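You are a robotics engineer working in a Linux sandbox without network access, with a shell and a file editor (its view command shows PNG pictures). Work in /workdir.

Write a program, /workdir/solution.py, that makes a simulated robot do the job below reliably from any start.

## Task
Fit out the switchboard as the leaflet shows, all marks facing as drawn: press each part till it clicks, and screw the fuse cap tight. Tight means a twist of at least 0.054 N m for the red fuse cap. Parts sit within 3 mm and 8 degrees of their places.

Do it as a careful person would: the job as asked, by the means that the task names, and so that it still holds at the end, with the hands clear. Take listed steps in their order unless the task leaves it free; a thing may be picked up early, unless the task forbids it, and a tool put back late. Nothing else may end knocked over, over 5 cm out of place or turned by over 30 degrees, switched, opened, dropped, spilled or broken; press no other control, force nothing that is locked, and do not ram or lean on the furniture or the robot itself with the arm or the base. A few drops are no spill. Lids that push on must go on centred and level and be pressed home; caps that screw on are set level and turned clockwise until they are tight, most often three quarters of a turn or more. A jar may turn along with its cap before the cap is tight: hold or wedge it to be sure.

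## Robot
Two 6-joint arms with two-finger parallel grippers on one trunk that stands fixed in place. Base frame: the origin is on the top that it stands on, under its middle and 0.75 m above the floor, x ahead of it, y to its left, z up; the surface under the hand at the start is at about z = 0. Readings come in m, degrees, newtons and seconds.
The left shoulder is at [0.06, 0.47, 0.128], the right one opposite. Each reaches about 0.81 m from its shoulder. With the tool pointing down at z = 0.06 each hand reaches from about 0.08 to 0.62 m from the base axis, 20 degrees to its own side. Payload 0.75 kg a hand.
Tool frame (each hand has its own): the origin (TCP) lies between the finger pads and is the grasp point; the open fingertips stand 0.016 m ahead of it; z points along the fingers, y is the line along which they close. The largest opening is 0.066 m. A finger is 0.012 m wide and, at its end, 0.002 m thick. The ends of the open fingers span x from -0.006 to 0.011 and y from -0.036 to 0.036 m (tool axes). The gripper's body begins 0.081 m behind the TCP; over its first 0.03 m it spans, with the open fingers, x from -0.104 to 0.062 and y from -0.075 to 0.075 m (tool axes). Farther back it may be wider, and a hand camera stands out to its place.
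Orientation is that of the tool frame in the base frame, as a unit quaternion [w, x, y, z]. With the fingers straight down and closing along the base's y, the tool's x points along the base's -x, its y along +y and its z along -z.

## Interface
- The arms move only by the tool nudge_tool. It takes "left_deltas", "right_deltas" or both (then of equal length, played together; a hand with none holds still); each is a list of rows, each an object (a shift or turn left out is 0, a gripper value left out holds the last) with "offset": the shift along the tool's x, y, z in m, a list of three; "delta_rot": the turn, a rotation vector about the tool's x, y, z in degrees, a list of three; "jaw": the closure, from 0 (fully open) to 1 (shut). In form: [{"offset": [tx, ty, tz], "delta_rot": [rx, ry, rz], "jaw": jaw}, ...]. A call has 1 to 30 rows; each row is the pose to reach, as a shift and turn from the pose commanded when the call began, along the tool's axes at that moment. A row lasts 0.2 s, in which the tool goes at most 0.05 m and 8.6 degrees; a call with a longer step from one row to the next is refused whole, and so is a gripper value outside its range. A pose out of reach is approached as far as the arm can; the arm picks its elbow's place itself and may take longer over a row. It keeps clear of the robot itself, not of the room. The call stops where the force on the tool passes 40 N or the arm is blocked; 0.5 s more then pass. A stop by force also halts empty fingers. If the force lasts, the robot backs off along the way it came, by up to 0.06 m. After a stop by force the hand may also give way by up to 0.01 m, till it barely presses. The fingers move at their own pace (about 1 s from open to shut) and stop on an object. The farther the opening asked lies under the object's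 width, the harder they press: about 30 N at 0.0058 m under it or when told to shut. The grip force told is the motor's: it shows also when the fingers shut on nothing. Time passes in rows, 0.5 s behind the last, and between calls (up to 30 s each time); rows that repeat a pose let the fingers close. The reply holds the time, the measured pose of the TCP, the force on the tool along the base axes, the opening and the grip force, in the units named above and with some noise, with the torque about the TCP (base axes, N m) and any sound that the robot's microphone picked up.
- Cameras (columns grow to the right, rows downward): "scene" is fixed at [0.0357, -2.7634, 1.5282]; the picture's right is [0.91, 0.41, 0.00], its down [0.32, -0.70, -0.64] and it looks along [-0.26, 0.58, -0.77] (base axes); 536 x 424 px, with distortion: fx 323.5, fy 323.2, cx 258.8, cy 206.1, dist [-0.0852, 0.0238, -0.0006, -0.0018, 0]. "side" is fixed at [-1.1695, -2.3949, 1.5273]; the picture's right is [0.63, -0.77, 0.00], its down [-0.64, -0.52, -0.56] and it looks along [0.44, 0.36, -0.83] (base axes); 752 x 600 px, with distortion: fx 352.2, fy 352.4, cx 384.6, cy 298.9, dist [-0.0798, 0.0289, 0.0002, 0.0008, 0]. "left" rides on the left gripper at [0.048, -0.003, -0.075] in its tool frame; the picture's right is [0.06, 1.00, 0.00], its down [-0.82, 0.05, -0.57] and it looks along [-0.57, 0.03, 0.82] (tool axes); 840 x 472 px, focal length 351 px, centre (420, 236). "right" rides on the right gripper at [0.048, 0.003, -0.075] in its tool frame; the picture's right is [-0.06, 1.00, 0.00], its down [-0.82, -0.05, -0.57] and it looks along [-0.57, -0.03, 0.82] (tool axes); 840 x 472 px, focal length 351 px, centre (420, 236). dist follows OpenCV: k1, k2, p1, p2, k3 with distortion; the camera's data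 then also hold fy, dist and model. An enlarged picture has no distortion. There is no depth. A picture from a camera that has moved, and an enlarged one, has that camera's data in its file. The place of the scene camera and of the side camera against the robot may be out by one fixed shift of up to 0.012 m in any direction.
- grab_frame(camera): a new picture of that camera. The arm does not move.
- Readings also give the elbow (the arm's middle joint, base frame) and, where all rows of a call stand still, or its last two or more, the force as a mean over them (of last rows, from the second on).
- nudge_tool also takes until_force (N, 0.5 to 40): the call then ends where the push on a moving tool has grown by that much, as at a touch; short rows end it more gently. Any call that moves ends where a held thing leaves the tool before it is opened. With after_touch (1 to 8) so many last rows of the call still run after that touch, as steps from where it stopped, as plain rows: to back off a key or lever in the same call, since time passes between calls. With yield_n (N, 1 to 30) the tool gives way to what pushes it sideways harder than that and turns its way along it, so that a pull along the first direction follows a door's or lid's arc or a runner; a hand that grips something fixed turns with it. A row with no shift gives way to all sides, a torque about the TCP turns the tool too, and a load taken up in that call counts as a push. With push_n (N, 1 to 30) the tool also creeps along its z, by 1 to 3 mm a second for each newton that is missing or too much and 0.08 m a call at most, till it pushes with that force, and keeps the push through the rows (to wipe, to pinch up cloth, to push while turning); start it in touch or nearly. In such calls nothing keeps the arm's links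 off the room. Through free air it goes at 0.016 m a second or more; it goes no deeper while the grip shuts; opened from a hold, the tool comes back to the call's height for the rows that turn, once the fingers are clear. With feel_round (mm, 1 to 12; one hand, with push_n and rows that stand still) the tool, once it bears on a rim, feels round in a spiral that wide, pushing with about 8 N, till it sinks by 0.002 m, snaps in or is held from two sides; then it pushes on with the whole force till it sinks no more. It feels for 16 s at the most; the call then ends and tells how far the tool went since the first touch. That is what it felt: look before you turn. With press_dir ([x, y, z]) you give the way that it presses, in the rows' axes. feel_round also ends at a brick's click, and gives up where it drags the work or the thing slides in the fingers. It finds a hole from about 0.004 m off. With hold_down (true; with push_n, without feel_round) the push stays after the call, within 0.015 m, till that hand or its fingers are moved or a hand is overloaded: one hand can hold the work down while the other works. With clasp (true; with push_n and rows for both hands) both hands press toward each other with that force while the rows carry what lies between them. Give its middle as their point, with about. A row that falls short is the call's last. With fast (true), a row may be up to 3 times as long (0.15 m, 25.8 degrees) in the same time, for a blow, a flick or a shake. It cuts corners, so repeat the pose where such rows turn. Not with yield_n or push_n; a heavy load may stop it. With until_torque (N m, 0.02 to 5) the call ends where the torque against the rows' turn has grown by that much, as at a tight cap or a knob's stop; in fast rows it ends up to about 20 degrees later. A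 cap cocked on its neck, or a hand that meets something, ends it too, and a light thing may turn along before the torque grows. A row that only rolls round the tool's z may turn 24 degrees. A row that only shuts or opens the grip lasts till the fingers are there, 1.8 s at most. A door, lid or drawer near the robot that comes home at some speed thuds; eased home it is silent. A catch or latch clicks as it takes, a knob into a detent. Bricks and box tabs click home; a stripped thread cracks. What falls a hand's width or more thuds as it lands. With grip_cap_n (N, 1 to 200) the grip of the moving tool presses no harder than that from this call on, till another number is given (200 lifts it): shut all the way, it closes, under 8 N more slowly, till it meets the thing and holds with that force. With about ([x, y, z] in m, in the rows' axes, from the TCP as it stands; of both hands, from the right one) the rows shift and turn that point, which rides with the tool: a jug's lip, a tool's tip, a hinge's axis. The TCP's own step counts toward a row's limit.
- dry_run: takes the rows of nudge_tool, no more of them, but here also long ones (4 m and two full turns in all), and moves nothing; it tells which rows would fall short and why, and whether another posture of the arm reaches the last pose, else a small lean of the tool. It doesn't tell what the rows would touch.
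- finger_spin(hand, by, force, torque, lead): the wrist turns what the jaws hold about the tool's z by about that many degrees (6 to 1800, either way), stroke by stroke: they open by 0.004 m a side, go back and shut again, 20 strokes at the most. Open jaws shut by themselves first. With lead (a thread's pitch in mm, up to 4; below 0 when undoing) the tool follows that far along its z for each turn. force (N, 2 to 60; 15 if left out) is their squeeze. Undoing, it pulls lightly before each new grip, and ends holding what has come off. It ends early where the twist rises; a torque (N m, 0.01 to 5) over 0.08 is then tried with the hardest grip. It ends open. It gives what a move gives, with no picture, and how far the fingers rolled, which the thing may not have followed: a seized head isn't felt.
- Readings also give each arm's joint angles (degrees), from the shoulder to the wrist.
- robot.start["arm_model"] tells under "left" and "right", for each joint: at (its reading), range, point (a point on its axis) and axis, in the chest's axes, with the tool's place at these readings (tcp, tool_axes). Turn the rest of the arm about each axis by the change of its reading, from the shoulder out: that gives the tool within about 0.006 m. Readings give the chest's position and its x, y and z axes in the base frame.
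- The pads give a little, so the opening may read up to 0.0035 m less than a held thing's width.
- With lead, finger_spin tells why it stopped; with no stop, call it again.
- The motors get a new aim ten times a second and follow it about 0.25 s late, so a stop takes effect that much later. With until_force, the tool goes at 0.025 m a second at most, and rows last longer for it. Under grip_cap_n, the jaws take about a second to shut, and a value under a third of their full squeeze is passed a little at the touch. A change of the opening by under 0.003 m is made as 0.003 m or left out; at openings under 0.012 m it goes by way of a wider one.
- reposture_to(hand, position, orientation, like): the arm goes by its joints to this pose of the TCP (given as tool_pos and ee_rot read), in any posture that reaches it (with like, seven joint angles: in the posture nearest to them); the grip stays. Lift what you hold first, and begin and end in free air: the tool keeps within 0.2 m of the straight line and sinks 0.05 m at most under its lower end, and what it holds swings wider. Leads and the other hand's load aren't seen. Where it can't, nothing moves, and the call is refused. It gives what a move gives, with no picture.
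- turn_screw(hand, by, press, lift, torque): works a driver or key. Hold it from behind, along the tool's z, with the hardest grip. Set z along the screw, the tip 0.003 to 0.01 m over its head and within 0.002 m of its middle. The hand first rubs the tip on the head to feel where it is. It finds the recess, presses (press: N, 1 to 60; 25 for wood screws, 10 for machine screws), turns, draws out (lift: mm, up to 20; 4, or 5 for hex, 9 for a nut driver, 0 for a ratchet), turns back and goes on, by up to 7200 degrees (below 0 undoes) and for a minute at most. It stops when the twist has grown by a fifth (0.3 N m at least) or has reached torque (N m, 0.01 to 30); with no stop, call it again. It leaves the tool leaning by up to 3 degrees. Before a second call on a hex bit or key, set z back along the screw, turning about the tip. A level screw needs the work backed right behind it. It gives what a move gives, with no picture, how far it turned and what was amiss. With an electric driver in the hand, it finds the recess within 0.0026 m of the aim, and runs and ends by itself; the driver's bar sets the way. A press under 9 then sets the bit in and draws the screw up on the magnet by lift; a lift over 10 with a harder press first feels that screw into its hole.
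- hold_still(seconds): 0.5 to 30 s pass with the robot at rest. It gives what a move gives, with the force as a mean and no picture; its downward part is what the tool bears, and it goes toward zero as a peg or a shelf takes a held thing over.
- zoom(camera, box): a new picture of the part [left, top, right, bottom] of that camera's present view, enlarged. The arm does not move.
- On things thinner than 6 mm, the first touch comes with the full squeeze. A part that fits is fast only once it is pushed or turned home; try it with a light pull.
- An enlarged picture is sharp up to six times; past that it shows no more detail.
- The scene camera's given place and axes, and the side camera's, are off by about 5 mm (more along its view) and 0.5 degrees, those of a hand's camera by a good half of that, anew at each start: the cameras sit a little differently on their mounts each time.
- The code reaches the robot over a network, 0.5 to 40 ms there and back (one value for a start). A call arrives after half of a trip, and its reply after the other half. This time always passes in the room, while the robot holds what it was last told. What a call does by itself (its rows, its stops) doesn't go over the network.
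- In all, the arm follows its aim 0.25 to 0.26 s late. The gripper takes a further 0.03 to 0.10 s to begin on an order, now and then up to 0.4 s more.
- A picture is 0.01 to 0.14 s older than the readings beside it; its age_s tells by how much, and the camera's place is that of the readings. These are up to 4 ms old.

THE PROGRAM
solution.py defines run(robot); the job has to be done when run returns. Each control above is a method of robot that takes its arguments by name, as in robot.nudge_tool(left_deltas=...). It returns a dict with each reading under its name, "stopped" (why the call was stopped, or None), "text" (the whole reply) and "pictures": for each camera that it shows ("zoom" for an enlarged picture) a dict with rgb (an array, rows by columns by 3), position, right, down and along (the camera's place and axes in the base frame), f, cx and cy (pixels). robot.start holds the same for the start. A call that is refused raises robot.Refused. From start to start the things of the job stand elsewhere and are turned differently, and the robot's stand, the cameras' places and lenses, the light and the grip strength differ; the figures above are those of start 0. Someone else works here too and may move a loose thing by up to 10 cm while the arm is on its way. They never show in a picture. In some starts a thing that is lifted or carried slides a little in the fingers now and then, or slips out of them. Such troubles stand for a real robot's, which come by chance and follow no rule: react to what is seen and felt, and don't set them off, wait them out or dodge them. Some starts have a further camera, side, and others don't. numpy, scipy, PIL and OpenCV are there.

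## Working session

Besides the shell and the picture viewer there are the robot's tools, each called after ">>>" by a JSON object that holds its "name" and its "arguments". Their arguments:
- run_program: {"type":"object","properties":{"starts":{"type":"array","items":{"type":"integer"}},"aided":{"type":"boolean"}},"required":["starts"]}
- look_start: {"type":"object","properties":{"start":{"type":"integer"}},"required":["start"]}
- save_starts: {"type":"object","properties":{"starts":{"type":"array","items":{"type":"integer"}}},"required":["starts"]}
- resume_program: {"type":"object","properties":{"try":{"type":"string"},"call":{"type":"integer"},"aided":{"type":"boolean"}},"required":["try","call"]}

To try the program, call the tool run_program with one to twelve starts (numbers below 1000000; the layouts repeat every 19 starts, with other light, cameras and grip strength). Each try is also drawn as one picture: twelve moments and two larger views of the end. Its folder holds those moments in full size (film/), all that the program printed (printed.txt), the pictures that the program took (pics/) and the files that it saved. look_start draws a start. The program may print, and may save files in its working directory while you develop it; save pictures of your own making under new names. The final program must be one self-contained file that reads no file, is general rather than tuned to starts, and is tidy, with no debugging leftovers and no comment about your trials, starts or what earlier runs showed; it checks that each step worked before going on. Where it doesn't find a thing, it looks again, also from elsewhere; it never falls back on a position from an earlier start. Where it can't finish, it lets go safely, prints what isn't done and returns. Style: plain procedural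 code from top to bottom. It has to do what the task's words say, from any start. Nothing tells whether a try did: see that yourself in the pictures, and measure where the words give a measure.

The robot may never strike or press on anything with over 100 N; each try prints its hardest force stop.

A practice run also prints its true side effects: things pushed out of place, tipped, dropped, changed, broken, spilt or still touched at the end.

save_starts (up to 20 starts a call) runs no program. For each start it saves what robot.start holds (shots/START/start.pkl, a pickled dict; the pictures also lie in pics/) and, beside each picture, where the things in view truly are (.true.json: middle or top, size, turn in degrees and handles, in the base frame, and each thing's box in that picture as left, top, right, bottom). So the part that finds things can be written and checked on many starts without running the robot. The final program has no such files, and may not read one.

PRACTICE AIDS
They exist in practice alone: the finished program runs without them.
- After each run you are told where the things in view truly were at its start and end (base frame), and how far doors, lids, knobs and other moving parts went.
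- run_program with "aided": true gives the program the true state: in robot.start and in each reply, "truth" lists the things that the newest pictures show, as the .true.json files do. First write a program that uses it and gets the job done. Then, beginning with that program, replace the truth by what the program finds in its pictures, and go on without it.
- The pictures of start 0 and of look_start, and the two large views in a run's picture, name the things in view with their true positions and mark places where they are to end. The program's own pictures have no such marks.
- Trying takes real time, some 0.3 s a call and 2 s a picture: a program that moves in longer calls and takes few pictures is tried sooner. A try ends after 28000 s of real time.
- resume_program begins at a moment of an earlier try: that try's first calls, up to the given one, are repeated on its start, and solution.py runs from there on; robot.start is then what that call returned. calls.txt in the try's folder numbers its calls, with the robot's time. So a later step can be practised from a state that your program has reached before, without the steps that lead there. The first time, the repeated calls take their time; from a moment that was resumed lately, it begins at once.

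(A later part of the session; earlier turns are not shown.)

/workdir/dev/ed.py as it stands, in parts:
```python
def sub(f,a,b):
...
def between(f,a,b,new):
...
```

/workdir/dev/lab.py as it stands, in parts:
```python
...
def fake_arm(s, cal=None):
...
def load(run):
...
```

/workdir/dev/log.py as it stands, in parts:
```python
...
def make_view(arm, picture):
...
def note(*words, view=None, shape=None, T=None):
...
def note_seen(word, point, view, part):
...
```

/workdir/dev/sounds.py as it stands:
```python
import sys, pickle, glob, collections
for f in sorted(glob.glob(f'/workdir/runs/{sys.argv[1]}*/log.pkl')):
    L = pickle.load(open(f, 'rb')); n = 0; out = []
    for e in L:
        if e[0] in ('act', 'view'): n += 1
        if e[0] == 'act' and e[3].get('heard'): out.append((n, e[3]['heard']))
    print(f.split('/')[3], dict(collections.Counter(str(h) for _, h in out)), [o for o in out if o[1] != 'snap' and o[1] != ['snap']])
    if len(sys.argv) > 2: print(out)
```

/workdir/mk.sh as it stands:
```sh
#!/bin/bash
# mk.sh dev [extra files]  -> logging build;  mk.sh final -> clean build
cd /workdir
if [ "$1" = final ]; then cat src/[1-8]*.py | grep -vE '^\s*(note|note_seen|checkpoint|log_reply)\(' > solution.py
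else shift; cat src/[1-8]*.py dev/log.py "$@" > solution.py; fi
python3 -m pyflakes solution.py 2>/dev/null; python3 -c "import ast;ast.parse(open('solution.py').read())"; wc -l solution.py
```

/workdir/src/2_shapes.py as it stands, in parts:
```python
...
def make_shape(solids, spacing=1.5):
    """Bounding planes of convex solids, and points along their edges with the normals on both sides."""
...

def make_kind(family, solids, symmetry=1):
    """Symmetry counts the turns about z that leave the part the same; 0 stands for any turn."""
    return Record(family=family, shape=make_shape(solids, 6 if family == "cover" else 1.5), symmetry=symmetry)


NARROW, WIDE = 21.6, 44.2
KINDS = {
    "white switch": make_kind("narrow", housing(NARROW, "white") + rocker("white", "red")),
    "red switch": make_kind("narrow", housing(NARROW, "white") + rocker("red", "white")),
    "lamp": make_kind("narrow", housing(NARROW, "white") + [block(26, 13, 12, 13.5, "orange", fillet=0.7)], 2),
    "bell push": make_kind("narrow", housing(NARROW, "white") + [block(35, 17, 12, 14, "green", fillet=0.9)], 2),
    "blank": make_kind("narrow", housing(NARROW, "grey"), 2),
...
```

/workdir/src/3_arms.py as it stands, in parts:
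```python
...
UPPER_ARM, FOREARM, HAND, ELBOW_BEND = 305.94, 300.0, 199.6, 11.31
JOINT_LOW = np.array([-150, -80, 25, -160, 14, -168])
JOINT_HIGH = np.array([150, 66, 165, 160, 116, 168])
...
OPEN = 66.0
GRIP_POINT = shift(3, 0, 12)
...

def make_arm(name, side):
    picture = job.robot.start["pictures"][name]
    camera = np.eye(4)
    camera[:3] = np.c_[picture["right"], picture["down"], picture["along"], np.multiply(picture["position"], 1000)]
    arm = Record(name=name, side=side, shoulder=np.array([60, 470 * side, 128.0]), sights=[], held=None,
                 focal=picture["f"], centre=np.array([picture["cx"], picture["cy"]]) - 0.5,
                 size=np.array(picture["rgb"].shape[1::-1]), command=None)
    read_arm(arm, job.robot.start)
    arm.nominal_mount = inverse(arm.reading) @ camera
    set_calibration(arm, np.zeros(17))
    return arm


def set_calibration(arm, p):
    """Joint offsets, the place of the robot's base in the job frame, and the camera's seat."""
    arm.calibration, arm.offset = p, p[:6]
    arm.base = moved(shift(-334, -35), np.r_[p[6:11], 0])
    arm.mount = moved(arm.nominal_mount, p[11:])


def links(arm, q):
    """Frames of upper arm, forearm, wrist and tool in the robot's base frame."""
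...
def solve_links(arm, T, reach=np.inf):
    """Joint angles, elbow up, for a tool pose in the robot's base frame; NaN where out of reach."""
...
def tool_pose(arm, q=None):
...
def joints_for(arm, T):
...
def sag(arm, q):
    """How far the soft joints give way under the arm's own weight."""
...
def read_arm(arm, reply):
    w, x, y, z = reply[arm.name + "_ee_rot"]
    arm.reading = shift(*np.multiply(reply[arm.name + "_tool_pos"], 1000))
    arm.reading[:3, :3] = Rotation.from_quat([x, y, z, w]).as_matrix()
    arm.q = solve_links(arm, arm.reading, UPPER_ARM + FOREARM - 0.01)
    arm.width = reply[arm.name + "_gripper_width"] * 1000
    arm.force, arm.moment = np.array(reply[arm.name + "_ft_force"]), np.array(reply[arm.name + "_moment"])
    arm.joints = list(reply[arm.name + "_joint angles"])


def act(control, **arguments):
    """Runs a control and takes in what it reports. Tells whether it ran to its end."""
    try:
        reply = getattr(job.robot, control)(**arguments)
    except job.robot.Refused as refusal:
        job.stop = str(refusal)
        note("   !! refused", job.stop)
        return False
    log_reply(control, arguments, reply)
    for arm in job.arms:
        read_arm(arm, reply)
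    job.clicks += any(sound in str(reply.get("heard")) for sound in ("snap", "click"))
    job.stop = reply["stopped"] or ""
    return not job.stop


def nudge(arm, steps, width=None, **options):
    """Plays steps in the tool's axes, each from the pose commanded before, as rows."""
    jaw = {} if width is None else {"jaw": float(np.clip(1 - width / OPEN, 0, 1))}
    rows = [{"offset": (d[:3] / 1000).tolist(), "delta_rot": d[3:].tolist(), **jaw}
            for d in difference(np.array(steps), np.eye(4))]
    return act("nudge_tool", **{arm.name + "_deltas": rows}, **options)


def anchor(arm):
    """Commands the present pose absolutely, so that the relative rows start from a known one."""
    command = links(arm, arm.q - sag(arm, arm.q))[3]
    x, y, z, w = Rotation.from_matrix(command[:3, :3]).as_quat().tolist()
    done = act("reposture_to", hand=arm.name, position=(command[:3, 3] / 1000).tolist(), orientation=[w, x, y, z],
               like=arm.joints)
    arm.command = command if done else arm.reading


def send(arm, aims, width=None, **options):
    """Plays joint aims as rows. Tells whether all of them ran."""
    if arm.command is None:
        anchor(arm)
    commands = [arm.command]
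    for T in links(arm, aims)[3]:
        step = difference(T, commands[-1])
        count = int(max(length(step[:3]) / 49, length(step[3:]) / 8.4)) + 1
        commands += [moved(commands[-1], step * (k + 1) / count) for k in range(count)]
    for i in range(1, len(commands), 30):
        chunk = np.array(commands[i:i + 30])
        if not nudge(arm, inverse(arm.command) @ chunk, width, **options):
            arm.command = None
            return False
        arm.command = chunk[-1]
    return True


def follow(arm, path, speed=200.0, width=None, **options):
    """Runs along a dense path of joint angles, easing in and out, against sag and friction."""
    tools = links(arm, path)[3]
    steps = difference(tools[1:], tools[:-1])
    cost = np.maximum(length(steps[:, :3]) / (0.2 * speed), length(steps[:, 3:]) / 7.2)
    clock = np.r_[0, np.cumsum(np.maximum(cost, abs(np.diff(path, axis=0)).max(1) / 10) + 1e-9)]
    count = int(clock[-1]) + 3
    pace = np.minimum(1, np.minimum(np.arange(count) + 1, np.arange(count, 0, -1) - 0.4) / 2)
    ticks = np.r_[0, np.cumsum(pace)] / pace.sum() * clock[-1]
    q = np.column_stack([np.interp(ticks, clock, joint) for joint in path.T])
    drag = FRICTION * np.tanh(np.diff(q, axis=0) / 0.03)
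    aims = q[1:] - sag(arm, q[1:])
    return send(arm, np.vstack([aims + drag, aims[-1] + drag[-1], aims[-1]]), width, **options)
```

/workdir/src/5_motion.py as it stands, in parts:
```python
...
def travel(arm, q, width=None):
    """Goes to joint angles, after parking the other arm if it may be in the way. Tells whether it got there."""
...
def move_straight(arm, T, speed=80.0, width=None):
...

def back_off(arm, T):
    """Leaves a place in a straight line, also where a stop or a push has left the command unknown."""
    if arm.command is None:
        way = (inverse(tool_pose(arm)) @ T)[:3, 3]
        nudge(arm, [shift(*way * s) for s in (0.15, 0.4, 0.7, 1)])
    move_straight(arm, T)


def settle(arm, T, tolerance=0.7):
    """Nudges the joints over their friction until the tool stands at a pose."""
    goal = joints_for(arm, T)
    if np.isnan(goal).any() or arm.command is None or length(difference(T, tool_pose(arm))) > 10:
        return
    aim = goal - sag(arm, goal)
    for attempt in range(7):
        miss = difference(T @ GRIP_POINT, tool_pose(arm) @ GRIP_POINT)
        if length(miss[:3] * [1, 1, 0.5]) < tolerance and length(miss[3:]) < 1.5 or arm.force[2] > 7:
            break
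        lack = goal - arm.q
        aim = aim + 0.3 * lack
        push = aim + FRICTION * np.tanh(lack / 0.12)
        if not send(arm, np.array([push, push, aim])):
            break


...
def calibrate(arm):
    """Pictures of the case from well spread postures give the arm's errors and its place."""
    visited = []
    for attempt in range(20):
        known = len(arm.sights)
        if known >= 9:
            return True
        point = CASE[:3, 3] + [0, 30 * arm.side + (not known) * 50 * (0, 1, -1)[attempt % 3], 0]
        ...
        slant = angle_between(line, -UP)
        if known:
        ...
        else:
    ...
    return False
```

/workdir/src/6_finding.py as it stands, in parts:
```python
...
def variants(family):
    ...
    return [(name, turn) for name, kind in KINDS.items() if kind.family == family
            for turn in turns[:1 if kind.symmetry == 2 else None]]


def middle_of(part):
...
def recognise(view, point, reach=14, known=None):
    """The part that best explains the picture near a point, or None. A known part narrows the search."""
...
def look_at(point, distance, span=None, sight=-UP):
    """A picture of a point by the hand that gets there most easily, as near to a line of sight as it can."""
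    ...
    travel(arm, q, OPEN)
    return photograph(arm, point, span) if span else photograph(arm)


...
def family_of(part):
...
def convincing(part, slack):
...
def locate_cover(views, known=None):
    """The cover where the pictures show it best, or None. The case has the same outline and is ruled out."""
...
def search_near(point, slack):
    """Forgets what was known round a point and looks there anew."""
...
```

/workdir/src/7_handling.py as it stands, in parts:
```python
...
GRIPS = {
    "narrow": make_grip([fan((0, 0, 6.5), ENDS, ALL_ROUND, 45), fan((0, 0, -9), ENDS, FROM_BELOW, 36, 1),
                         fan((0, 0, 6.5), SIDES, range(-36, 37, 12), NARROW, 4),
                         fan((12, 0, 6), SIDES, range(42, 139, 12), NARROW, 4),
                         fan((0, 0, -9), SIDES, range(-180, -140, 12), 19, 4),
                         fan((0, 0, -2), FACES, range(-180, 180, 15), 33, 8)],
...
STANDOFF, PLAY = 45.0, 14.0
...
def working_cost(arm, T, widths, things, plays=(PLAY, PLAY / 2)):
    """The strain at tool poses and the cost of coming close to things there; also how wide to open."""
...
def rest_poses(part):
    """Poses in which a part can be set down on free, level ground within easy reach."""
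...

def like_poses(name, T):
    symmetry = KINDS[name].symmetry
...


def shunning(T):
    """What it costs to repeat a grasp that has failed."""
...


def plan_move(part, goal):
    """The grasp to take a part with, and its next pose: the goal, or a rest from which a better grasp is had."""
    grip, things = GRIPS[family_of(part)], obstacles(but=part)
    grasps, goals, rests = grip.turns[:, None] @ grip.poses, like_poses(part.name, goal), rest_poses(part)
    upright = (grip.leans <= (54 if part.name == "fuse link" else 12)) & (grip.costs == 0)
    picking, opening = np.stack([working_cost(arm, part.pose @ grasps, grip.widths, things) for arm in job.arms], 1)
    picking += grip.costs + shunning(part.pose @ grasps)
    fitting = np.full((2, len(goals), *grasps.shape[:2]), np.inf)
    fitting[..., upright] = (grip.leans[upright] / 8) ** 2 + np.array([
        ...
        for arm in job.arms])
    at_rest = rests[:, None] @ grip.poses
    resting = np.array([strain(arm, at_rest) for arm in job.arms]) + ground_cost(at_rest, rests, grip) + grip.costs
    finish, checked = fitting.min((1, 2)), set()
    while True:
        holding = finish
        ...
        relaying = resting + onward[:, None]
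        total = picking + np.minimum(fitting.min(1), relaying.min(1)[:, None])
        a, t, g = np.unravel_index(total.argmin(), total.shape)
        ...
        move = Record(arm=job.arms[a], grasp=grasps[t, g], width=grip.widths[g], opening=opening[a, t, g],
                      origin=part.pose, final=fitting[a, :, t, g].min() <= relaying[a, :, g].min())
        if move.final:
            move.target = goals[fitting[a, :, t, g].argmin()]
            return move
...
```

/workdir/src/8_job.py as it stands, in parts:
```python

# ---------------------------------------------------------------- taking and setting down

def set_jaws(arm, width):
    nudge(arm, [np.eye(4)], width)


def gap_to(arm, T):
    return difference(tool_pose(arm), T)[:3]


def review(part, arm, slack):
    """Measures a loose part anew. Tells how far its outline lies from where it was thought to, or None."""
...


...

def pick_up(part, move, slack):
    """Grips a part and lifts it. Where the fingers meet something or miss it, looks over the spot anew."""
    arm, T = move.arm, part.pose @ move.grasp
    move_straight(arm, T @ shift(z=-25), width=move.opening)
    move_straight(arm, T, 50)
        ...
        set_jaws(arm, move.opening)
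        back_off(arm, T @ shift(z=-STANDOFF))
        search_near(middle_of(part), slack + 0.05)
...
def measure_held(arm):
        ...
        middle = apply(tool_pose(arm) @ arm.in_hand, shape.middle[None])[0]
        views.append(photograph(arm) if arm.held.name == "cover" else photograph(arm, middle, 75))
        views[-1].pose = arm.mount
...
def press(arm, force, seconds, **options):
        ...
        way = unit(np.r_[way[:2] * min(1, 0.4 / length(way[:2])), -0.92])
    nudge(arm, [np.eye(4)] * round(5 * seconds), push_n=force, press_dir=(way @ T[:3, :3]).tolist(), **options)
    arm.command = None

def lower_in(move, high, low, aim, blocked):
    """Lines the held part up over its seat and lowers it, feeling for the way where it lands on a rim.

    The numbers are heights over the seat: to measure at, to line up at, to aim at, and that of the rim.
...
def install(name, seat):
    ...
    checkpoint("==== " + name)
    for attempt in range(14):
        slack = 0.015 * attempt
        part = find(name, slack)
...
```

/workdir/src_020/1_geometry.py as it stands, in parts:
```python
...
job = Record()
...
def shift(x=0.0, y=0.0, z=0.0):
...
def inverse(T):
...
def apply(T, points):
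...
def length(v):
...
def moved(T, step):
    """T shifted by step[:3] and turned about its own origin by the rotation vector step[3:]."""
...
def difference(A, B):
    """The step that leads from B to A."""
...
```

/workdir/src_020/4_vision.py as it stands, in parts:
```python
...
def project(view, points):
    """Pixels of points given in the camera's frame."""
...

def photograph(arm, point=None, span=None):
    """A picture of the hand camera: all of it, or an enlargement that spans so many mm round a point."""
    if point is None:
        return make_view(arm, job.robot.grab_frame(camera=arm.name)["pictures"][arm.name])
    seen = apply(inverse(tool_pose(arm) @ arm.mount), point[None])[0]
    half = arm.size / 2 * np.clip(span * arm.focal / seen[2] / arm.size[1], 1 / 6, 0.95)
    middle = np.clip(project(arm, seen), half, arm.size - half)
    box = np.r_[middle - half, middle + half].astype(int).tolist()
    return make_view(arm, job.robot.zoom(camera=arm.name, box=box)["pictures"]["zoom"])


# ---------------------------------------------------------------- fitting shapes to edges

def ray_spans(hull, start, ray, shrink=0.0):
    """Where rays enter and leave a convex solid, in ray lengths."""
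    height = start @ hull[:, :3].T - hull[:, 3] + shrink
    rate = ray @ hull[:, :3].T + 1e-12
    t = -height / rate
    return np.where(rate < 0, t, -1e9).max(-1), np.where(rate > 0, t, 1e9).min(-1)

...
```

```bash
cd /workdir && grep -n "def call" -A12 dev/base0.py | cut -c1-240; python3 - <<'EOF'
import pickle, glob
L = pickle.load(open('/workdir/runs/003_start0/log.pkl','rb'))
for e in L:
    if e[0] in ('grab_frame','zoom'):
        print(e[0], [ (list(x.keys()) if isinstance(x,dict) else x) for x in e[1:]], [x.get('text') for x in e[1:] if isinstance(x,dict)])
        if e[0]=='zoom': break
EOF
```

```text
36:def call(name,**kw):
37-    r=getattr(G['robot'],name)(**kw)
38-    if 'left_tool_pos' in r: G['r']=r
39-    LOG.append((name,kw,{k:v for k,v in r.items() if k!='pictures'},{c:{a:(cv2.imencode('.png',b[:,:,::-1])[1] if a=='rgb' else b) for a,b in p.items()} for c,p in r.get('pictures',{}).items()},{h:G['cmd'][h].copy() for h in SIDE}))
40-    return r
41-def init(robot):
42-    G['robot']=robot;G['r']=robot.start;G['cmd']={h:rT(robot.start,h) for h in SIDE}
43-def save(): pickle.dump(LOG,open('log.pkl','wb'))
44-def row(T0,T,jaw=None):
45-    D=inv(T0)@T; r={'offset':[float(x) for x in D[:3,3]],'delta_rot':[float(x) for x in Rot.from_matrix(D[:3,:3]).as_rotvec(degrees=True)]}
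46-    if jaw is not None: r['jaw']=float(jaw)
47-    return r
48-def play(h,Ts,jaw=None,**kw):
grab_frame [['camera'], ['stopped', 'text', 'taken'], ['right'], ['left', 'right']] [None, 'taken', None, None]
grab_frame [['camera'], ['stopped', 'text', 'taken'], ['right'], ['left', 'right']] [None, 'taken', None, None]
zoom [['camera', 'box'], ['stopped', 'text', '2.00 times; it has an f, cx and cy of its own'], ['zoom'], ['left', 'right']] [None, '2.00 times; it has an f, cx and cy of its own', None, None]
```

```bash
cd /workdir && cat > dev/stale2.py <<'EOF'
exec(open('dev/lab.py').read())
import re
raw, cor, allc = [], [], []
for s in (100, 102, 103, 104, 106, 108, 109, 110, 111):
    L = load(f'022_start{s}'); D = {e[1]: e[2] for e in L if e[0] == 'drawn'}; hist = {'left': [], 'right': []}; seq = []
    if s == 100: print({k: v for k, v in L[30 if L[30][0] == 'view' else 29][2].items() if k != 'rgb'}); print([e for e in L if e[0] == 'act'][5][3])
    for i, e in enumerate(L):
        if e[0] != 'view': continue
        arm = fake_arm(e[1]); p = e[2]; cam = np.eye(4); cam[:3] = np.c_[p['right'], p['down'], p['along'], np.multiply(p['position'], 1000)]
        T = links(arm, arm.q)[3]
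        creep = difference(inverse(T) @ cam @ inverse(arm.nominal_mount), np.eye(4))[3:]; hist[arm.name].append(creep)
        creep = creep - np.median(hist[arm.name], 0); allc.append(creep)
        if D.get(i, '').startswith('case'):
            d = np.array(re.findall(r'\[(.*?)\]', D[i])[0].split(), float)
            W = tool_pose(arm) @ shift(z=-HAND); C = W @ moved(np.eye(4), np.r_[0, 0, 0, creep]) @ inverse(W)
            seat = (tool_pose(arm) @ GRIP_POINT)[:3, 3].copy(); seat[2] = 60
            fix = apply(C, seat[None])[0] - seat
            seq.append((d[:2], d[:2] + fix[:2], arm.name))
    for a, b in zip(seq, seq[1:]):
        if a[2] == b[2]: raw.append(b[0] - a[0]); cor.append(b[1] - a[1])
    print(s, 'raw', np.array([x[0] for x in seq[-8:]]).round(1).tolist(), '\n    cor', np.array([x[1] for x in seq[-8:]]).round(1).tolist())
print('rms raw', np.std(raw, 0), 'cor', np.std(cor, 0), 'median abs', np.median(np.abs(raw), 0), np.median(np.abs(cor), 0))
print('creep percentiles', np.percentile(np.abs(allc), [50, 90, 99, 100], axis=0))
EOF
python3 dev/stale2.py
```

```text
{'position': array([ 0.29, -0.09,  0.27]), 'right': array([-0.8 ,  0.55,  0.23]), 'down': array([0.5 , 0.43, 0.75]), 'along': array([ 0.31,  0.71, -0.63]), 'f': 351.4, 'cx': 420.0, 'cy': 236.0, 'age_s': 0.043}
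{'stopped': None, 'time_s': 13.7, 'left_tool_pos': [0.3172, 0.1926, 0.1807], 'left_ee_rot': [0.046, 0.244, 0.954, -0.17], 'left_ft_force': [3.3, -1.7, 1.6], 'left_moment': [0.02, 0.12, 0.05], 'left_gripper_width': 0.066, 'left_finger_force': 0.0, 'left_joint angles': [39.1, -4.2, 0.0, 106.4, 17.0, 65.5, 4.9], 'left_elbow': [0.0891, 0.4461, 0.4321], 'right_tool_pos': [0.3227, -0.4696, 0.3352], 'right_ee_rot': [0.13, -0.001, 0.992, 0.001], 'right_ft_force': [0.7, 1.1, 1.5], 'right_moment': [-0.02, 0.0, -0.1], 'right_gripper_width': 0.066, 'right_finger_force': 0.0, 'right_joint angles': [0.0, -24.6, 0.0, 94.6, 0.1, 95.1, -0.2], 'right_elbow': [-0.0112, -0.4701, 0.426], "left joints allow a turn about the tool's z of": [180.0, -170.0], 'chest position': [-0.0002, 0.0001, 0.1279], 'chest axes': [[1.0, 0.0, 0.0], [0.0, 1.0, 0.0], [0.0, 0.0, 1.0]], 'head pan, tilt': [4.7, 57.4]}
100 raw [[-0.7, 0.8], [-0.9, 0.7], [-0.8, 0.6], [-0.9, 0.5], [-1.1, 0.7], [-1.1, 0.5], [-0.7, 0.8], [-0.9, 0.4]] 
    cor [[-0.9, 1.2], [-0.9, 0.7], [-0.9, 0.8], [-1.0, 1.1], [-1.3, 0.9], [-1.1, 0.5], [-0.8, 1.0], [-1.2, 0.8]]
102 raw [[-0.6, -0.2], [-0.9, 0.0], [-0.7, 0.0], [-1.1, -0.0], [-0.9, 0.3], [-0.5, -0.9], [-0.9, -0.3], [-0.9, -0.4]] 
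    cor [[-1.0, 0.0], [-1.1, 0.3], [-0.7, -0.3], [-1.2, 0.1], [-1.1, 0.4], [-1.2, -0.2], [-0.8, -0.4], [-1.1, 0.1]]
103 raw [[-1.2, 0.7], [-1.1, 0.9], [-1.1, 0.9], [-1.2, 0.8], [-1.4, 0.7], [-1.1, 0.5], [-1.2, 0.6], [-0.9, 0.0]] 
    cor [[-0.6, 0.5], [-1.0, 1.0], [-0.9, 1.0], [-1.2, 0.4], [-1.1, 0.6], [-1.1, 0.8], [-1.1, 0.6], [-0.8, -0.2]]
104 raw [[-0.9, 0.5], [-1.1, 0.1], [-1.1, -0.6], [-1.6, -0.8], [-1.6, 0.1], [-1.2, 0.1], [-1.2, -0.2], [-1.2, 0.1]] 
    cor [[-0.9, 0.9], [-1.2, 0.5], [-0.8, -0.3], [-1.4, -1.1], [-1.2, -0.0], [-1.2, -0.3], [-0.9, -0.6], [-1.1, -0.0]]
106 raw [[-1.4, 0.8], [-0.5, 0.8], [-0.8, 0.3], [-0.8, 0.5], [-1.2, 0.9], [-1.3, 0.7], [-1.6, 0.8], [-2.7, 2.5]] 
    cor [[-0.6, 0.7], [-0.6, 0.4], [-0.5, 0.1], [-0.6, 0.1], [-1.0, 0.7], [-1.3, 0.7], [-1.8, 0.5], [-1.7, 0.7]]
108 raw [[-0.9, -0.4], [-1.0, 0.6], [-0.6, 1.5], [-1.1, 0.6], [-1.4, 0.7], [-0.9, 0.8], [-0.5, 0.6], [-1.0, 0.3]] 
    cor [[-1.0, 0.8], [-1.0, 1.0], [-0.7, 1.3], [-1.1, 1.1], [-1.4, 1.1], [-0.7, 0.7], [-0.6, 0.9], [-1.0, 0.4]]
109 raw [[-0.6, 0.4], [-0.4, 0.7], [-0.9, 0.6], [-0.9, -0.8], [-1.4, 0.1], [-1.2, -0.1], [-0.7, -0.2], [-0.8, 0.1]] 
    cor [[-0.6, 0.6], [-0.7, 0.9], [-0.5, 0.6], [-1.1, -0.5], [-1.1, -0.4], [-1.3, -0.2], [-1.0, -0.2], [-0.8, -0.0]]
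110 raw [[-0.8, 0.3], [-0.7, 0.4], [-1.3, 1.4], [-1.3, 1.2], [-0.8, 0.6], [-0.7, 0.4], [-0.6, 0.1], [-0.7, 0.8]] 
    cor [[-0.5, 0.2], [-0.7, 0.8], [-0.6, 0.3], [-0.4, 0.6], [-0.2, 0.2], [-0.2, 0.1], [-0.1, 0.3], [-0.2, 0.8]]
111 raw [[-2.1, 0.8], [-1.9, 0.9], [-1.4, 1.3], [-2.0, 1.2], [-1.9, 1.4], [-1.9, 1.7], [-2.1, 2.1], [-1.9, 1.1]] 
    cor [[-2.2, 0.6], [-2.1, 0.8], [-1.4, 0.6], [-2.2, 0.9], [-1.8, 1.5], [-2.0, 1.2], [-1.4, 1.4], [-2.0, 0.7]]
rms raw [0.33 0.42] cor [0.33 0.42] median abs [0.3 0.2] [0.22 0.27]
creep percentiles [[0.04 0.04 0.03]
 [0.11 0.1  0.08]
 [0.19 0.19 0.12]
 [0.28 0.41 0.15]]
```

```bash
cd /workdir && grep -H 'dropped' runs/*/notes.txt | cut -c1-140; echo; grep -H 'in hand' runs/02[02]*/notes.txt | awk '{ if ($(NF-1) > 4) print }' | cut -c1-150; echo; grep -H 'search near' runs/02[02]*/notes.txt | cut -c1-100 | awk -F: '{print $1}' | uniq -c
```

```text
runs/021_start49/notes.txt:435 817    !! dropped knob [-77.5  36.6 138.6]
runs/022_start103/notes.txt:161 328    !! dropped white switch [-177.1  167.1   62.4]

runs/022_start100/notes.txt:714 1419 in hand [ 7.1 -0.8  0.   0.1 -0.1 -0.2] 0.69 9.62 #809
runs/022_start103/notes.txt:853 1684 in hand [ 1.6 -0.1 -3.8 -0.8  3.6 -0.5] 0.80 4.84 #963
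runs/022_start103/notes.txt:855 1686 in hand [ 1.6 -0.1 -3.7 -0.8  3.5 -0.3] 0.79 4.67 #966
runs/022_start105/notes.txt:239 498 in hand [-2.5 -0.2  0.7 -0.2 -2.5 -0.2] 0.64 4.11 #266
runs/022_start105/notes.txt:241 500 in hand [-2.8 -0.2  1.2 -0.2 -2.6 -0.2] 0.66 4.70 #269
runs/022_start105/notes.txt:453 1033 in hand [ 0.9  1.  -1.   2.4 19.4 -1.6] 0.47 7.90 #532
runs/022_start105/notes.txt:455 1035 in hand [ 0.5  0.8 -0.3  2.5 18.9 -1.5] 0.53 8.32 #535
runs/022_start106/notes.txt:582 1309 in hand [-1.1  0.1  4.3 -0.2  4.1 -0.1] 0.79 4.71 #660
runs/022_start108/notes.txt:561 1143 in hand [-0.4  0.5  4.5 -0.   3.2 -0.4] 0.69 4.44 #639
runs/022_start108/notes.txt:563 1145 in hand [-0.4  0.5  4.5 -0.2  3.2 -0.4] 0.68 4.56 #642
runs/022_start108/notes.txt:707 1434 in hand [ 7.5 -0.2  0.  -0.3  3.1  0.4] 0.64 9.35 #807
runs/022_start110/notes.txt:500 1002 in hand [-1.5  0.1  4.6 -0.1  3.9 -0.3] 0.79 5.27 #565
runs/022_start110/notes.txt:502 1004 in hand [-1.5  0.   4.7  0.2  3.8 -0.2] 0.79 5.32 #568
runs/022_start111/notes.txt:564 1120 in hand [-1.5  0.   3.5 -0.5  2.5 -0.2] 0.69 4.40 #645
runs/022_start111/notes.txt:566 1122 in hand [-1.4 -0.   3.4 -0.5  2.5 -0.2] 0.69 4.34 #648

      1 runs/020_start38/notes.txt
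      3 runs/020_start42/notes.txt
      1 runs/020_start45/notes.txt
      1 runs/020_start49/notes.txt
      1 runs/022_start103/notes.txt
     13 runs/022_start105/notes.txt
      6 runs/022_start106/notes.txt
      1 runs/022_start108/notes.txt
```

```bash
cd /workdir && awk '$1>=420 && $1<=437' runs/021_start49/notes.txt | cut -c1-150; python3 dev/hist.py 021_start49 426 436 | cut -c1-130; python3 dev/hist.py 022_start103 157 162 | cut -c1-130; cat dev/ed.py
```

```text
422 802 in hand [-0.5 -0.2  0.5  0.7 -4.4 -3.2] 0.78 #484
423 802 case [ 0.8  2.5 -0.1  0.  -0.  -2. ] 0.18 #486
424 804 hover [-0.8  1.   7.2] [-1.8  0.8  9.9] [-54.   32.2  66.4   0.1  75.5  26. ]
427 808 in hand [-0.9  0.2 -0.1 -2.5 -9.4  0.4] 0.80 #491
428 808 case [-2.3 -0.7 -0.1  0.   0.  -0.4] 0.12 #493
430 811 hover [-1.5  0.9  7.2] [-3.5  3.8  7.3] [-54.8  41.2  50.5   1.9  91.9  25.8]
433 814 in hand [-1.1  0.2 -0.7 -1.5 -9.2  0.4] 0.78 #499
434 814 case [-4.1  0.4  0.  -0.  -0.   0.2] 0.18 #501
435 817    !! nudge_tool stopped in row 8 (left hand): the held thing left the tool; the commanded pose is now the measured one ['heard: thud']
435 817    !! dropped knob [-77.5  36.6 138.6]
426 807.8 nudge l 7 at [ 36.6 -66.7 103.9] q [-54.  32.  64.   0.  78.  27.] lag [ 0.1 -0.2 -0.4  0.1  0.3  0.3] F [-2.  1. -7.] w
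427 view 
428 view 
429 809.8 nudge l 6 at [ 36.7 -65.9  95. ] q [-55.  41.  51.   2.  92.  26.] lag [ 0.   0.7  0.2  0.1 -0.7 -0.1] F [-6.  8.  0.] w
430 810.9 nudge l 3 at [ 36.7 -65.9  94.9] q [-55.  41.  50.   2.  92.  26.] lag [ 0.1  0.8  0.3  0.  -1.   0. ] F [-4.  4.  7.] w
431 812.4 nudge l 5 at [ 36.4 -64.5  98.7] q [-55.  42.  48.   2.  95.  26.] lag [ 0.  -0.6 -0.7  0.  -0.   0.2] F [ -6.   9. -10.
432 814.4 nudge l 7 at [ 36.3 -65.2 101.2] q [-55.  42.  48.   2.  95.  26.] lag [ 0.1 -0.4 -0.6  0.1  0.   0.2] F [-5.  8. -9.] w
433 view 
434 view 
435 817.2 nudge l 13 at [-79.2  38.  126.4] q [-59.   3. 103.   0.  70. -14.] lag [ -2.6  -3.2  20.1  -0.8 -13.2 -21.4] F [-2.  3.
436 818.5 nudge l 4 at [-79.3  38.6 149.2] q [-59.   3.  99.  -0.  75. -14.] lag [ -2.4  -5.5  20.8  -0.7 -12.6 -21.3] F [ 0.  0. 
157 316.4 nudge l 3 at [ 112.9 -133.1   23.6] q [-60.  56.  40.  15.  60. 141.] lag [ 0.3 -0.1 -0.1 -0.2 -0.   0.3] F [-1.  1. -2.
158 318.0 nudge l 1 at [ 114.1 -134.6   25.1] q [-60.  56.  39.  15.  60. 141.] lag [ 0.2 -0.1  0.1 -0.2  0.3  0.1] F [  5. -10.  
159 320.1 nudge l 7 at [ 114.4 -134.7   69.9] q [-60.  56.  32.  14.  68. 143.] lag [-0.  -0.  -0.   0.1  0.1 -0. ] F [1. 0. 0.] w
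160 326.7 nudge l 30 at [-163.7  122.8   85.5] q [ -96.   13.  114.   37.   83. -116.] lag [-0.4  0.6  0.5  0.1  0.2 -0.5] F [ 0. 
161 328.5 nudge l 7 at [-169.4  171.6   53.8] q [-101.   18.  123.   40.   85. -155.] lag [-0.1 -0.  -0.2  0.1  0.1  0. ] F [ 0.  
162 329.8 nudge l 4 at [-168.9  176.1   79.5] q [-101.   14.  123.   40.   89. -152.] lag [-0.1 -0.7 -0.6 -0.   0.4  0.4] F [ 0. -
def sub(f,a,b):
    f='/workdir/src/'+[x for x in __import__('os').listdir('/workdir/src') if x.startswith(str(f))][0]
    s=open(f).read();assert s.count(a)==1,(f,s.count(a),a);open(f,'w').write(s.replace(a,b))
def between(f,a,b,new):
    f='/workdir/src/'+[x for x in __import__('os').listdir('/workdir/src') if x.startswith(str(f))][0]
    s=open(f).read();assert s.count(a)==1,(f,a);i=s.index(a);j=s.index(b,i+1) if b else len(s);open(f,'w').write(s[:i]+new+s[j:])
```

```bash
cd /workdir && rm -rf src_022 && cp -r src src_022
cat > /tmp/e1.py <<'EOF'
exec(open('dev/ed.py').read())
# --- marked instead of symmetry
between(2, 'def make_kind(', 'NARROW, WIDE', '''def make_kind(family, solids, marked=True):
    """A part that is not marked may sit any way round that its outline allows."""
    return Record(family=family, shape=make_shape(solids, 6 if family == "cover" else 1.5), marked=marked)


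''')
s = open('src/2_shapes.py').read()
i = s.index('KINDS = {')
import re
s = s[:i] + re.sub(r'([\])]), [02]\),\n', r'\1, False),\n', s[i:])
open('src/2_shapes.py', 'w').write(s)
sub(6, 'turns[:1 if kind.symmetry == 2 else None]', 'turns[:None if kind.marked else 1]')
between(6, 'def like_poses(', 'def shunning(', '')
between(6, '    grasps, goals, rests = grip.turns', '    upright = ', '''    grasps, rests, marked = grip.turns[:, None] @ grip.poses, rest_poses(part), KINDS[part.name].marked
''')
between(6, '    fitting = np.full((2, len(goals)', '    at_rest = ', '''    fitting = np.full(picking.shape, np.inf)
    fitting[..., upright] = (grip.leans[upright] / 8) ** 2 + 2 * np.array([
        working_cost(arm, goal @ grasps[:, upright], grip.widths[upright], things, [4])[0] for arm in job.arms])
''')
sub(6, '    finish, checked = fitting.min((1, 2)), set()\n', '''    finish, checked = fitting.min(1), set()
    direct = np.broadcast_to(fitting if marked else finish[:, None], fitting.shape)
''')
sub(6, 'np.minimum(fitting.min(1), relaying.min(1)[:, None])', 'np.minimum(direct, relaying.min(1)[:, None])')
sub(6, 'final=fitting[a, :, t, g].min() <= relaying', 'final=direct[a, t, g] <= relaying')
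sub(6, 'move.target = goals[fitting[a, :, t, g].argmin()]', 'move.target = goal if marked else goal @ grip.turns[fitting[a, :, g].argmin()] @ inverse(grip.turns[t])')

# --- wrist creep
between(3, 'def make_arm(', 'def set_calibration', '''def camera_pose(picture):
    camera = np.eye(4)
    camera[:3] = np.c_[picture["right"], picture["down"], picture["along"], np.multiply(picture["position"], 1000)]
    return camera


def make_arm(name, side):
    picture = job.robot.start["pictures"][name]
    arm = Record(name=name, side=side, shoulder=np.array([60, 470 * side, 128.0]), sights=[], creeps=[], held=None,
                 focal=picture["f"], centre=np.array([picture["cx"], picture["cy"]]) - 0.5,
                 size=np.array(picture["rgb"].shape[1::-1]), command=None)
    read_arm(arm, job.robot.start)
    arm.nominal_mount = inverse(arm.reading) @ camera_pose(picture)
    set_calibration(arm, np.zeros(17))
    return arm


''')
between(4, 'def photograph(', '# ------', '''def photograph(arm, point=None, span=None):
    """A picture of the hand camera: all of it, or an enlargement that spans so many mm round a point.

    The wrist may have crept since the last readings; the camera's axes tell how far."""
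    if span:
        seen = apply(inverse(tool_pose(arm) @ arm.mount), point[None])[0]
        half = arm.size / 2 * np.clip(span * arm.focal / seen[2] / arm.size[1], 1 / 6, 0.95)
        middle = np.clip(project(arm, seen), half, arm.size - half)
        frame = np.r_[middle - half, middle + half].astype(int).tolist()
        picture = job.robot.zoom(camera=arm.name, box=frame)["pictures"]["zoom"]
    else:
        picture = job.robot.grab_frame(camera=arm.name)["pictures"][arm.name]
    arm.creeps.append(difference(inverse(arm.reading) @ camera_pose(picture), arm.nominal_mount)[3:])
    creep = np.r_[0, 0, 0, arm.creeps[-1] - np.median(arm.creeps, 0)]
    arm.q = solve_links(arm, arm.reading @ moved(shift(z=-HAND), creep) @ shift(z=HAND), FULL_REACH)
    return make_view(arm, picture)


''')
sub(3, 'UPPER_ARM + FOREARM - 0.01)', 'FULL_REACH)')
sub(3, 'JOINT_LOW = ', 'FULL_REACH = UPPER_ARM + FOREARM - 0.01\nJOINT_LOW = ')
sub(6, 'return photograph(arm, point, span) if span else photograph(arm)', 'return photograph(arm, point, span)')
sub(7, 'photograph(arm) if arm.held.name == "cover" else photograph(arm, middle, 75)', 'photograph(arm, middle, None if arm.held.name == "cover" else 75)')

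# --- sounds
sub(3, '''    job.clicks += any(sound in str(reply.get("heard")) for sound in ("snap", "click"))
''', '''    heard = str(reply.get("heard"))
    job.clicks += ("snap" in heard or "click" in heard) - ("pop" in heard)
''')

# --- anchoring instead of backing off blind
between(3, 'def nudge(', 'def follow(', '''def anchor(arm):
    """Commands the present pose absolutely, which ends any push and gives the relative rows a known start."""
    command = links(arm, arm.q - sag(arm, arm.q))[3]
    x, y, z, w = Rotation.from_matrix(command[:3, :3]).as_quat().tolist()
    done = act("reposture_to", hand=arm.name, position=(command[:3, 3] / 1000).tolist(), orientation=[w, x, y, z],
               like=arm.joints)
    arm.command = command if done else arm.reading


def nudge(arm, commands, width=None, **options):
    """Plays poses in the robot's base frame as rows. After a stop or a push, the pose commanded is unknown."""
    jaw = {} if width is None else {"jaw": float(np.clip(1 - width / OPEN, 0, 1))}
    rows = [{"offset": (d[:3] / 1000).tolist(), "delta_rot": d[3:].tolist(), **jaw}
            for d in difference(inverse(arm.command) @ np.array(commands), np.eye(4))]
    ran = act("nudge_tool", **{arm.name + "_deltas": rows}, **options)
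    arm.command = commands[-1] if ran and "push_n" not in options else None
    return ran


def stay(arm, rows, width=None, **options):
    if arm.command is None:
        anchor(arm)
    nudge(arm, [arm.command] * rows, width, **options)


def set_jaws(arm, width):
    stay(arm, 1, width)


def send(arm, aims, width=None, **options):
    """Plays joint aims as rows. Tells whether all of them ran."""
    if arm.command is None:
        anchor(arm)
    commands = [arm.command]
    for T in links(arm, aims)[3]:
        step = difference(T, commands[-1])
        count = int(max(length(step[:3]) / 49, length(step[3:]) / 8.4)) + 1
        commands += [moved(commands[-1], step * (k + 1) / count) for k in range(count)]
    return all(nudge(arm, commands[i:i + 30], width, **options) for i in range(1, len(commands), 30))


''')
between(7, 'def set_jaws(', 'def gap_to(', '')
between(5, 'def back_off(', 'def settle(', '')
between(8, '    nudge(arm, [np.eye(4)] * round(5', '\n\ndef lower_in', '''    stay(arm, round(5 * seconds), push_n=force, press_dir=(way @ T[:3, :3]).tolist(), **options)
''')
for f in ('src/5_motion.py', 'src/7_handling.py', 'src/8_job.py'):
    s = open(f).read().replace('back_off(', 'move_straight('); open(f, 'w').write(s)

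# --- review from above
between(7, 'def review(', 'def pick_up(', '''def review(part, view, slack):
    """Measures a loose part anew. Tells how far its outline lies from where it was thought to, or None."""
    seen = view and (locate_cover([view], part) if part.name == "cover" else recognise(view, middle_of(part), 12, part))
    note_seen("review", middle_of(part), view, seen)
    if not convincing(seen, slack + 0.05):
        return None
    steps = difference(seen.pose @ GRIPS[family_of(part)].turns, part.pose)
    vars(part).update(vars(seen))
    return length(steps * [1, 1, 1, 0.4, 0.4, 0.4]).min()


def approach(part, goal, slack):
    """Brings a hand before a part and makes sure that it still lies there. Gives the move, or None.

    From there the camera may see the part too flat or half hidden; then it is measured from above."""
    distance, span = (260, None) if part.name == "cover" else (160, 90)
    trusted = False
    for look in range(6):
        move = plan_move(part, goal)
        note("plan", part.name, *([move.arm.name, move.width, move.opening, move.final] if move else ["NONE"]))
        if not move:
            job.failures.append(shift(*middle_of(part)))
            return None
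        if not travel(move.arm, joints_for(move.arm, part.pose @ move.grasp @ shift(z=-STANDOFF)), OPEN):
            job.failures.append(part.pose @ move.grasp)
            return None
        if trusted:
            return move
        change = review(part, photograph(move.arm, middle_of(part), span), slack)
        if change is not None and length(difference(part.pose, move.origin)) < 3:
            return move
        if change is None and review(part, look_at(middle_of(part), distance, span), slack) is None:
            break
        trusted = change is None or change < 3 + look or look == 4
    search_near(middle_of(part), slack + 0.05)
    return None


''')
sub(8, '''    for attempt in range(14):
        slack = 0.015 * attempt''', '''    for attempt in range(20):
        slack = 0.01 * attempt''')
EOF
python3 /tmp/e1.py && sed -n '/^KINDS/,$p' src/2_shapes.py && grep -n "symmetry\|back_off\|np.eye(4)\] \*" src/*.py; ./mk.sh dev; python3 dev/mem.py runs/022_start101/state_731.pkl
```

```text
1757 solution.py
rss at load 101Traceback (most recent call last):
  File "/tmp/e1.py", line 15, in <module>
    between(6, 'def like_poses(', 'def shunning(', '')
    ~~~~~~~^^^^^^^^^^^^^^^^^^^^^^^^^^^^^^^^^^^^^^^^^^^
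  File "<string>", line 6, in between
AssertionError: ('/workdir/src/6_finding.py', 'def like_poses(')
Traceback (most recent call last):
  File "/workdir/dev/mem.py", line 9, in <module>
    m = plan_move(part, job.case @ seat)
  File "/workdir/src/7_handling.py", line 99, in plan_move
    grasps, goals, rests = grip.turns[:, None] @ grip.poses, like_poses(part.name, goal), rest_poses(part)
                                                             ~~~~~~~~~~^^^^^^^^^^^^^^^^^
  File "/workdir/src/7_handling.py", line 85, in like_poses
    symmetry = KINDS[name].symmetry
               ^^^^^^^^^^^^^^^^^^^^
AttributeError: 'types.SimpleNamespace' object has no attribute 'symmetry'
```

```bash
cd /workdir && rm -rf src && cp -r src_022 src && python3 - <<'EOF'
s = open('/tmp/e1.py').read()
a = s.index("between(6, 'def like_poses("); b = s.index('# --- wrist creep')
s = s[:a] + s[a:b].replace('(6,', '(7,') + s[b:]
open('/tmp/e1.py', 'w').write(s)
EOF
grep -n "^def \|^# ---" src/7_handling.py | tr '\n' ' '; grep -n "^def " src/8_job.py | tr '\n' ' '; python3 /tmp/e1.py
```

```text
3:# ---------------------------------------------------------------- choosing grasps 5:def fan(contact, closing, leans, width, cost=0.0): 11:def make_grip(fans, turns, rests): 39:def strain(arm, T): 49:def crowding(room): 53:def working_cost(arm, T, widths, things, plays=(PLAY, PLAY / 2)): 67:def rest_poses(part): 84:def like_poses(name, T): 90:def shunning(T): 96:def plan_move(part, goal): 138:def ground_cost(T, rests, grip): 5:def set_jaws(arm, width): 9:def gap_to(arm, T): 13:def review(part, arm, slack): 29:def approach(part, goal, slack): 55:def pick_up(part, move, slack): 79:def fit_held(arm, views): 96:def measure_held(arm): 114:def workable(arm, T): 118:def let_go(arm, opening): 125:def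 set_down(move, place): 143:def look_for_dropped(arm, slack): 155:def locate_case(arm): 174:def press(arm, force, seconds, **options): 185:def lower_in(move, high, low, aim, blocked): 216:def mark_fitted(part, seat): 221:def press_with_tips(move, part, top, spread): 245:def fit_module(move): 259:def fit_knob(move): 278:def fit_cover(move): 288:def fit_link(move): 303:def fit_cap(move): 351:def take_stock(): 362:def choose(name): 371:def could_be(part, name, slack): 375:def find(name, slack): 387:def make_room(part, slack): 398:def install(name, seat): 424:def run(robot): Traceback (most recent call last):
  File "/tmp/e1.py", line 70, in <module>
    sub(7, 'photograph(arm) if arm.held.name == "cover" else photograph(arm, middle, 75)', 'photograph(arm, middle, None if arm.held.name == "cover" else 75)')
    ~~~^^^^^^^^^^^^^^^^^^^^^^^^^^^^^^^^^^^^^^^^^^^^^^^^^^^^^^^^^^^^^^^^^^^^^^^^^^^^^^^^^^^^^^^^^^^^^^^^^^^^^^^^^^^^^^^^^^^^^^^^^^^^^^^^^^^^^^^^^^^^^^^^^^^^^^^^
  File "<string>", line 3, in sub
AssertionError: ('/workdir/src/7_handling.py', 0, 'photograph(arm) if arm.held.name == "cover" else photograph(arm, middle, 75)')
```

```bash
cd /workdir && cat > dev/ed.py <<'EOF'
import glob as _glob
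def _find(a):
    hits = [(f, open(f).read()) for f in sorted(_glob.glob('/workdir/src/*.py')) if a in open(f).read()]
    assert len(hits) == 1 and hits[0][1].count(a) == 1, ([(f, s.count(a)) for f, s in hits], a)
    return hits[0]
def sub(*args):
    a, b = args[-2:]; f, s = _find(a); open(f, 'w').write(s.replace(a, b))
def between(*args):
    a, b, new = args[-3:]; f, s = _find(a); i = s.index(a); j = s.index(b, i + 1) if b else len(s); open(f, 'w').write(s[:i] + new + s[j:])
EOF
rm -rf src && cp -r src_022 src && python3 - <<'EOF'
s = open('/tmp/e1.py').read()
s = s.replace("between(7, 'def set_jaws(', 'def gap_to(', '')\n", "")
s = s.replace("# --- anchoring instead of backing off blind\n", "# --- anchoring instead of backing off blind\nbetween('def set_jaws(', 'def gap_to(', '')\n")
open('/tmp/e1.py', 'w').write(s)
EOF
python3 /tmp/e1.py && sed -n '/^KINDS/,$p' src/2_shapes.py && grep -n "symmetry\|back_off\|np.eye(4)\] \*" src/*.py; ./mk.sh dev; python3 dev/mem.py runs/022_start101/state_731.pkl
```

```text
KINDS = {
    "white switch": make_kind("narrow", housing(NARROW, "white") + rocker("white", "red")),
    "red switch": make_kind("narrow", housing(NARROW, "white") + rocker("red", "white")),
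    "lamp": make_kind("narrow", housing(NARROW, "white") + [block(26, 13, 12, 13.5, "orange", fillet=0.7)], False),
    "bell push": make_kind("narrow", housing(NARROW, "white") + [block(35, 17, 12, 14, "green", fillet=0.9)], False),
    "blank": make_kind("narrow", housing(NARROW, "grey"), False),
    "charging port": make_kind("narrow", housing(NARROW, "blue")
                               + [block(5, 13, 12, 12.2, "dark", (x, 0)) for x in (-9, 9)], False),
    "fuse holder": make_kind("narrow", housing(NARROW, "black")
                             + [disc(12.4, 12, 19, "brass"), disc(8, 19, 19.1, "bore")], False),
    "outlet": make_kind("wide", housing(WIDE, "white") + [
        disc(d, 12, 12.2, "dark", at) for d, at in ((8.4, (11.4, 0)), (6, (-9.7, 9.5)), (6, (-9.7, -9.5)))]),
    "regulator": make_kind("wide", housing(WIDE, "white") + [disc(6, 12, 21, "grey", fillet=1)] + [
        disc(2.2 + 0.6 * i, 12, 12.2, "blue", 18.5 * rot(Z, 120 - 60 * i)[:2, 0]) for i in range(5)]),
    "knob": make_kind("knob", [disc(28, 0, 16, "blue", fillet=0.8), block(11, 3.2, 16, 16.2, "white", (7, 0)),
                               disc(6.5, -0.1, 0, "black")]),
    "fuse cap": make_kind("cap", [disc(19.5, 0, 24, "red", fillet=0.6)], False),
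    "fuse link": make_kind("link", [disc(6, -16, -10, "metal", fillet=0.2), disc(5.8, -10, 10, "white"),
                                    disc(6, 10, 16, "metal", fillet=0.2)], False),
    "link in its stand": make_kind("stand", [disc(17, -16, -4, "wood", fillet=0.4), disc(7.6, -4, -3.9, "black"),
                                             disc(5.8, -4, 10, "white"), disc(6, 10, 16, "metal", fillet=0.2)], False),
    "cover": make_kind("cover", [block(x, y, 0, 8, "gold", at, fillet=0.4) for x, y, at in (
        (32, 182, (0, 0)), (18, 182, (71, 0)), (18, 182, (-71, 0)), (160, 27, (0, 104.5)), (160, 27, (0, -104.5)))], False),
}


1753 solution.py
rss at load 101
knob cpu 1.2 peak MB 23 ('left', np.True_)
fuse cap cpu 8.9 peak MB 23 ('left', np.False_)
fuse link cpu 0.9 peak MB 25 ('left', np.True_)
rss 127
```

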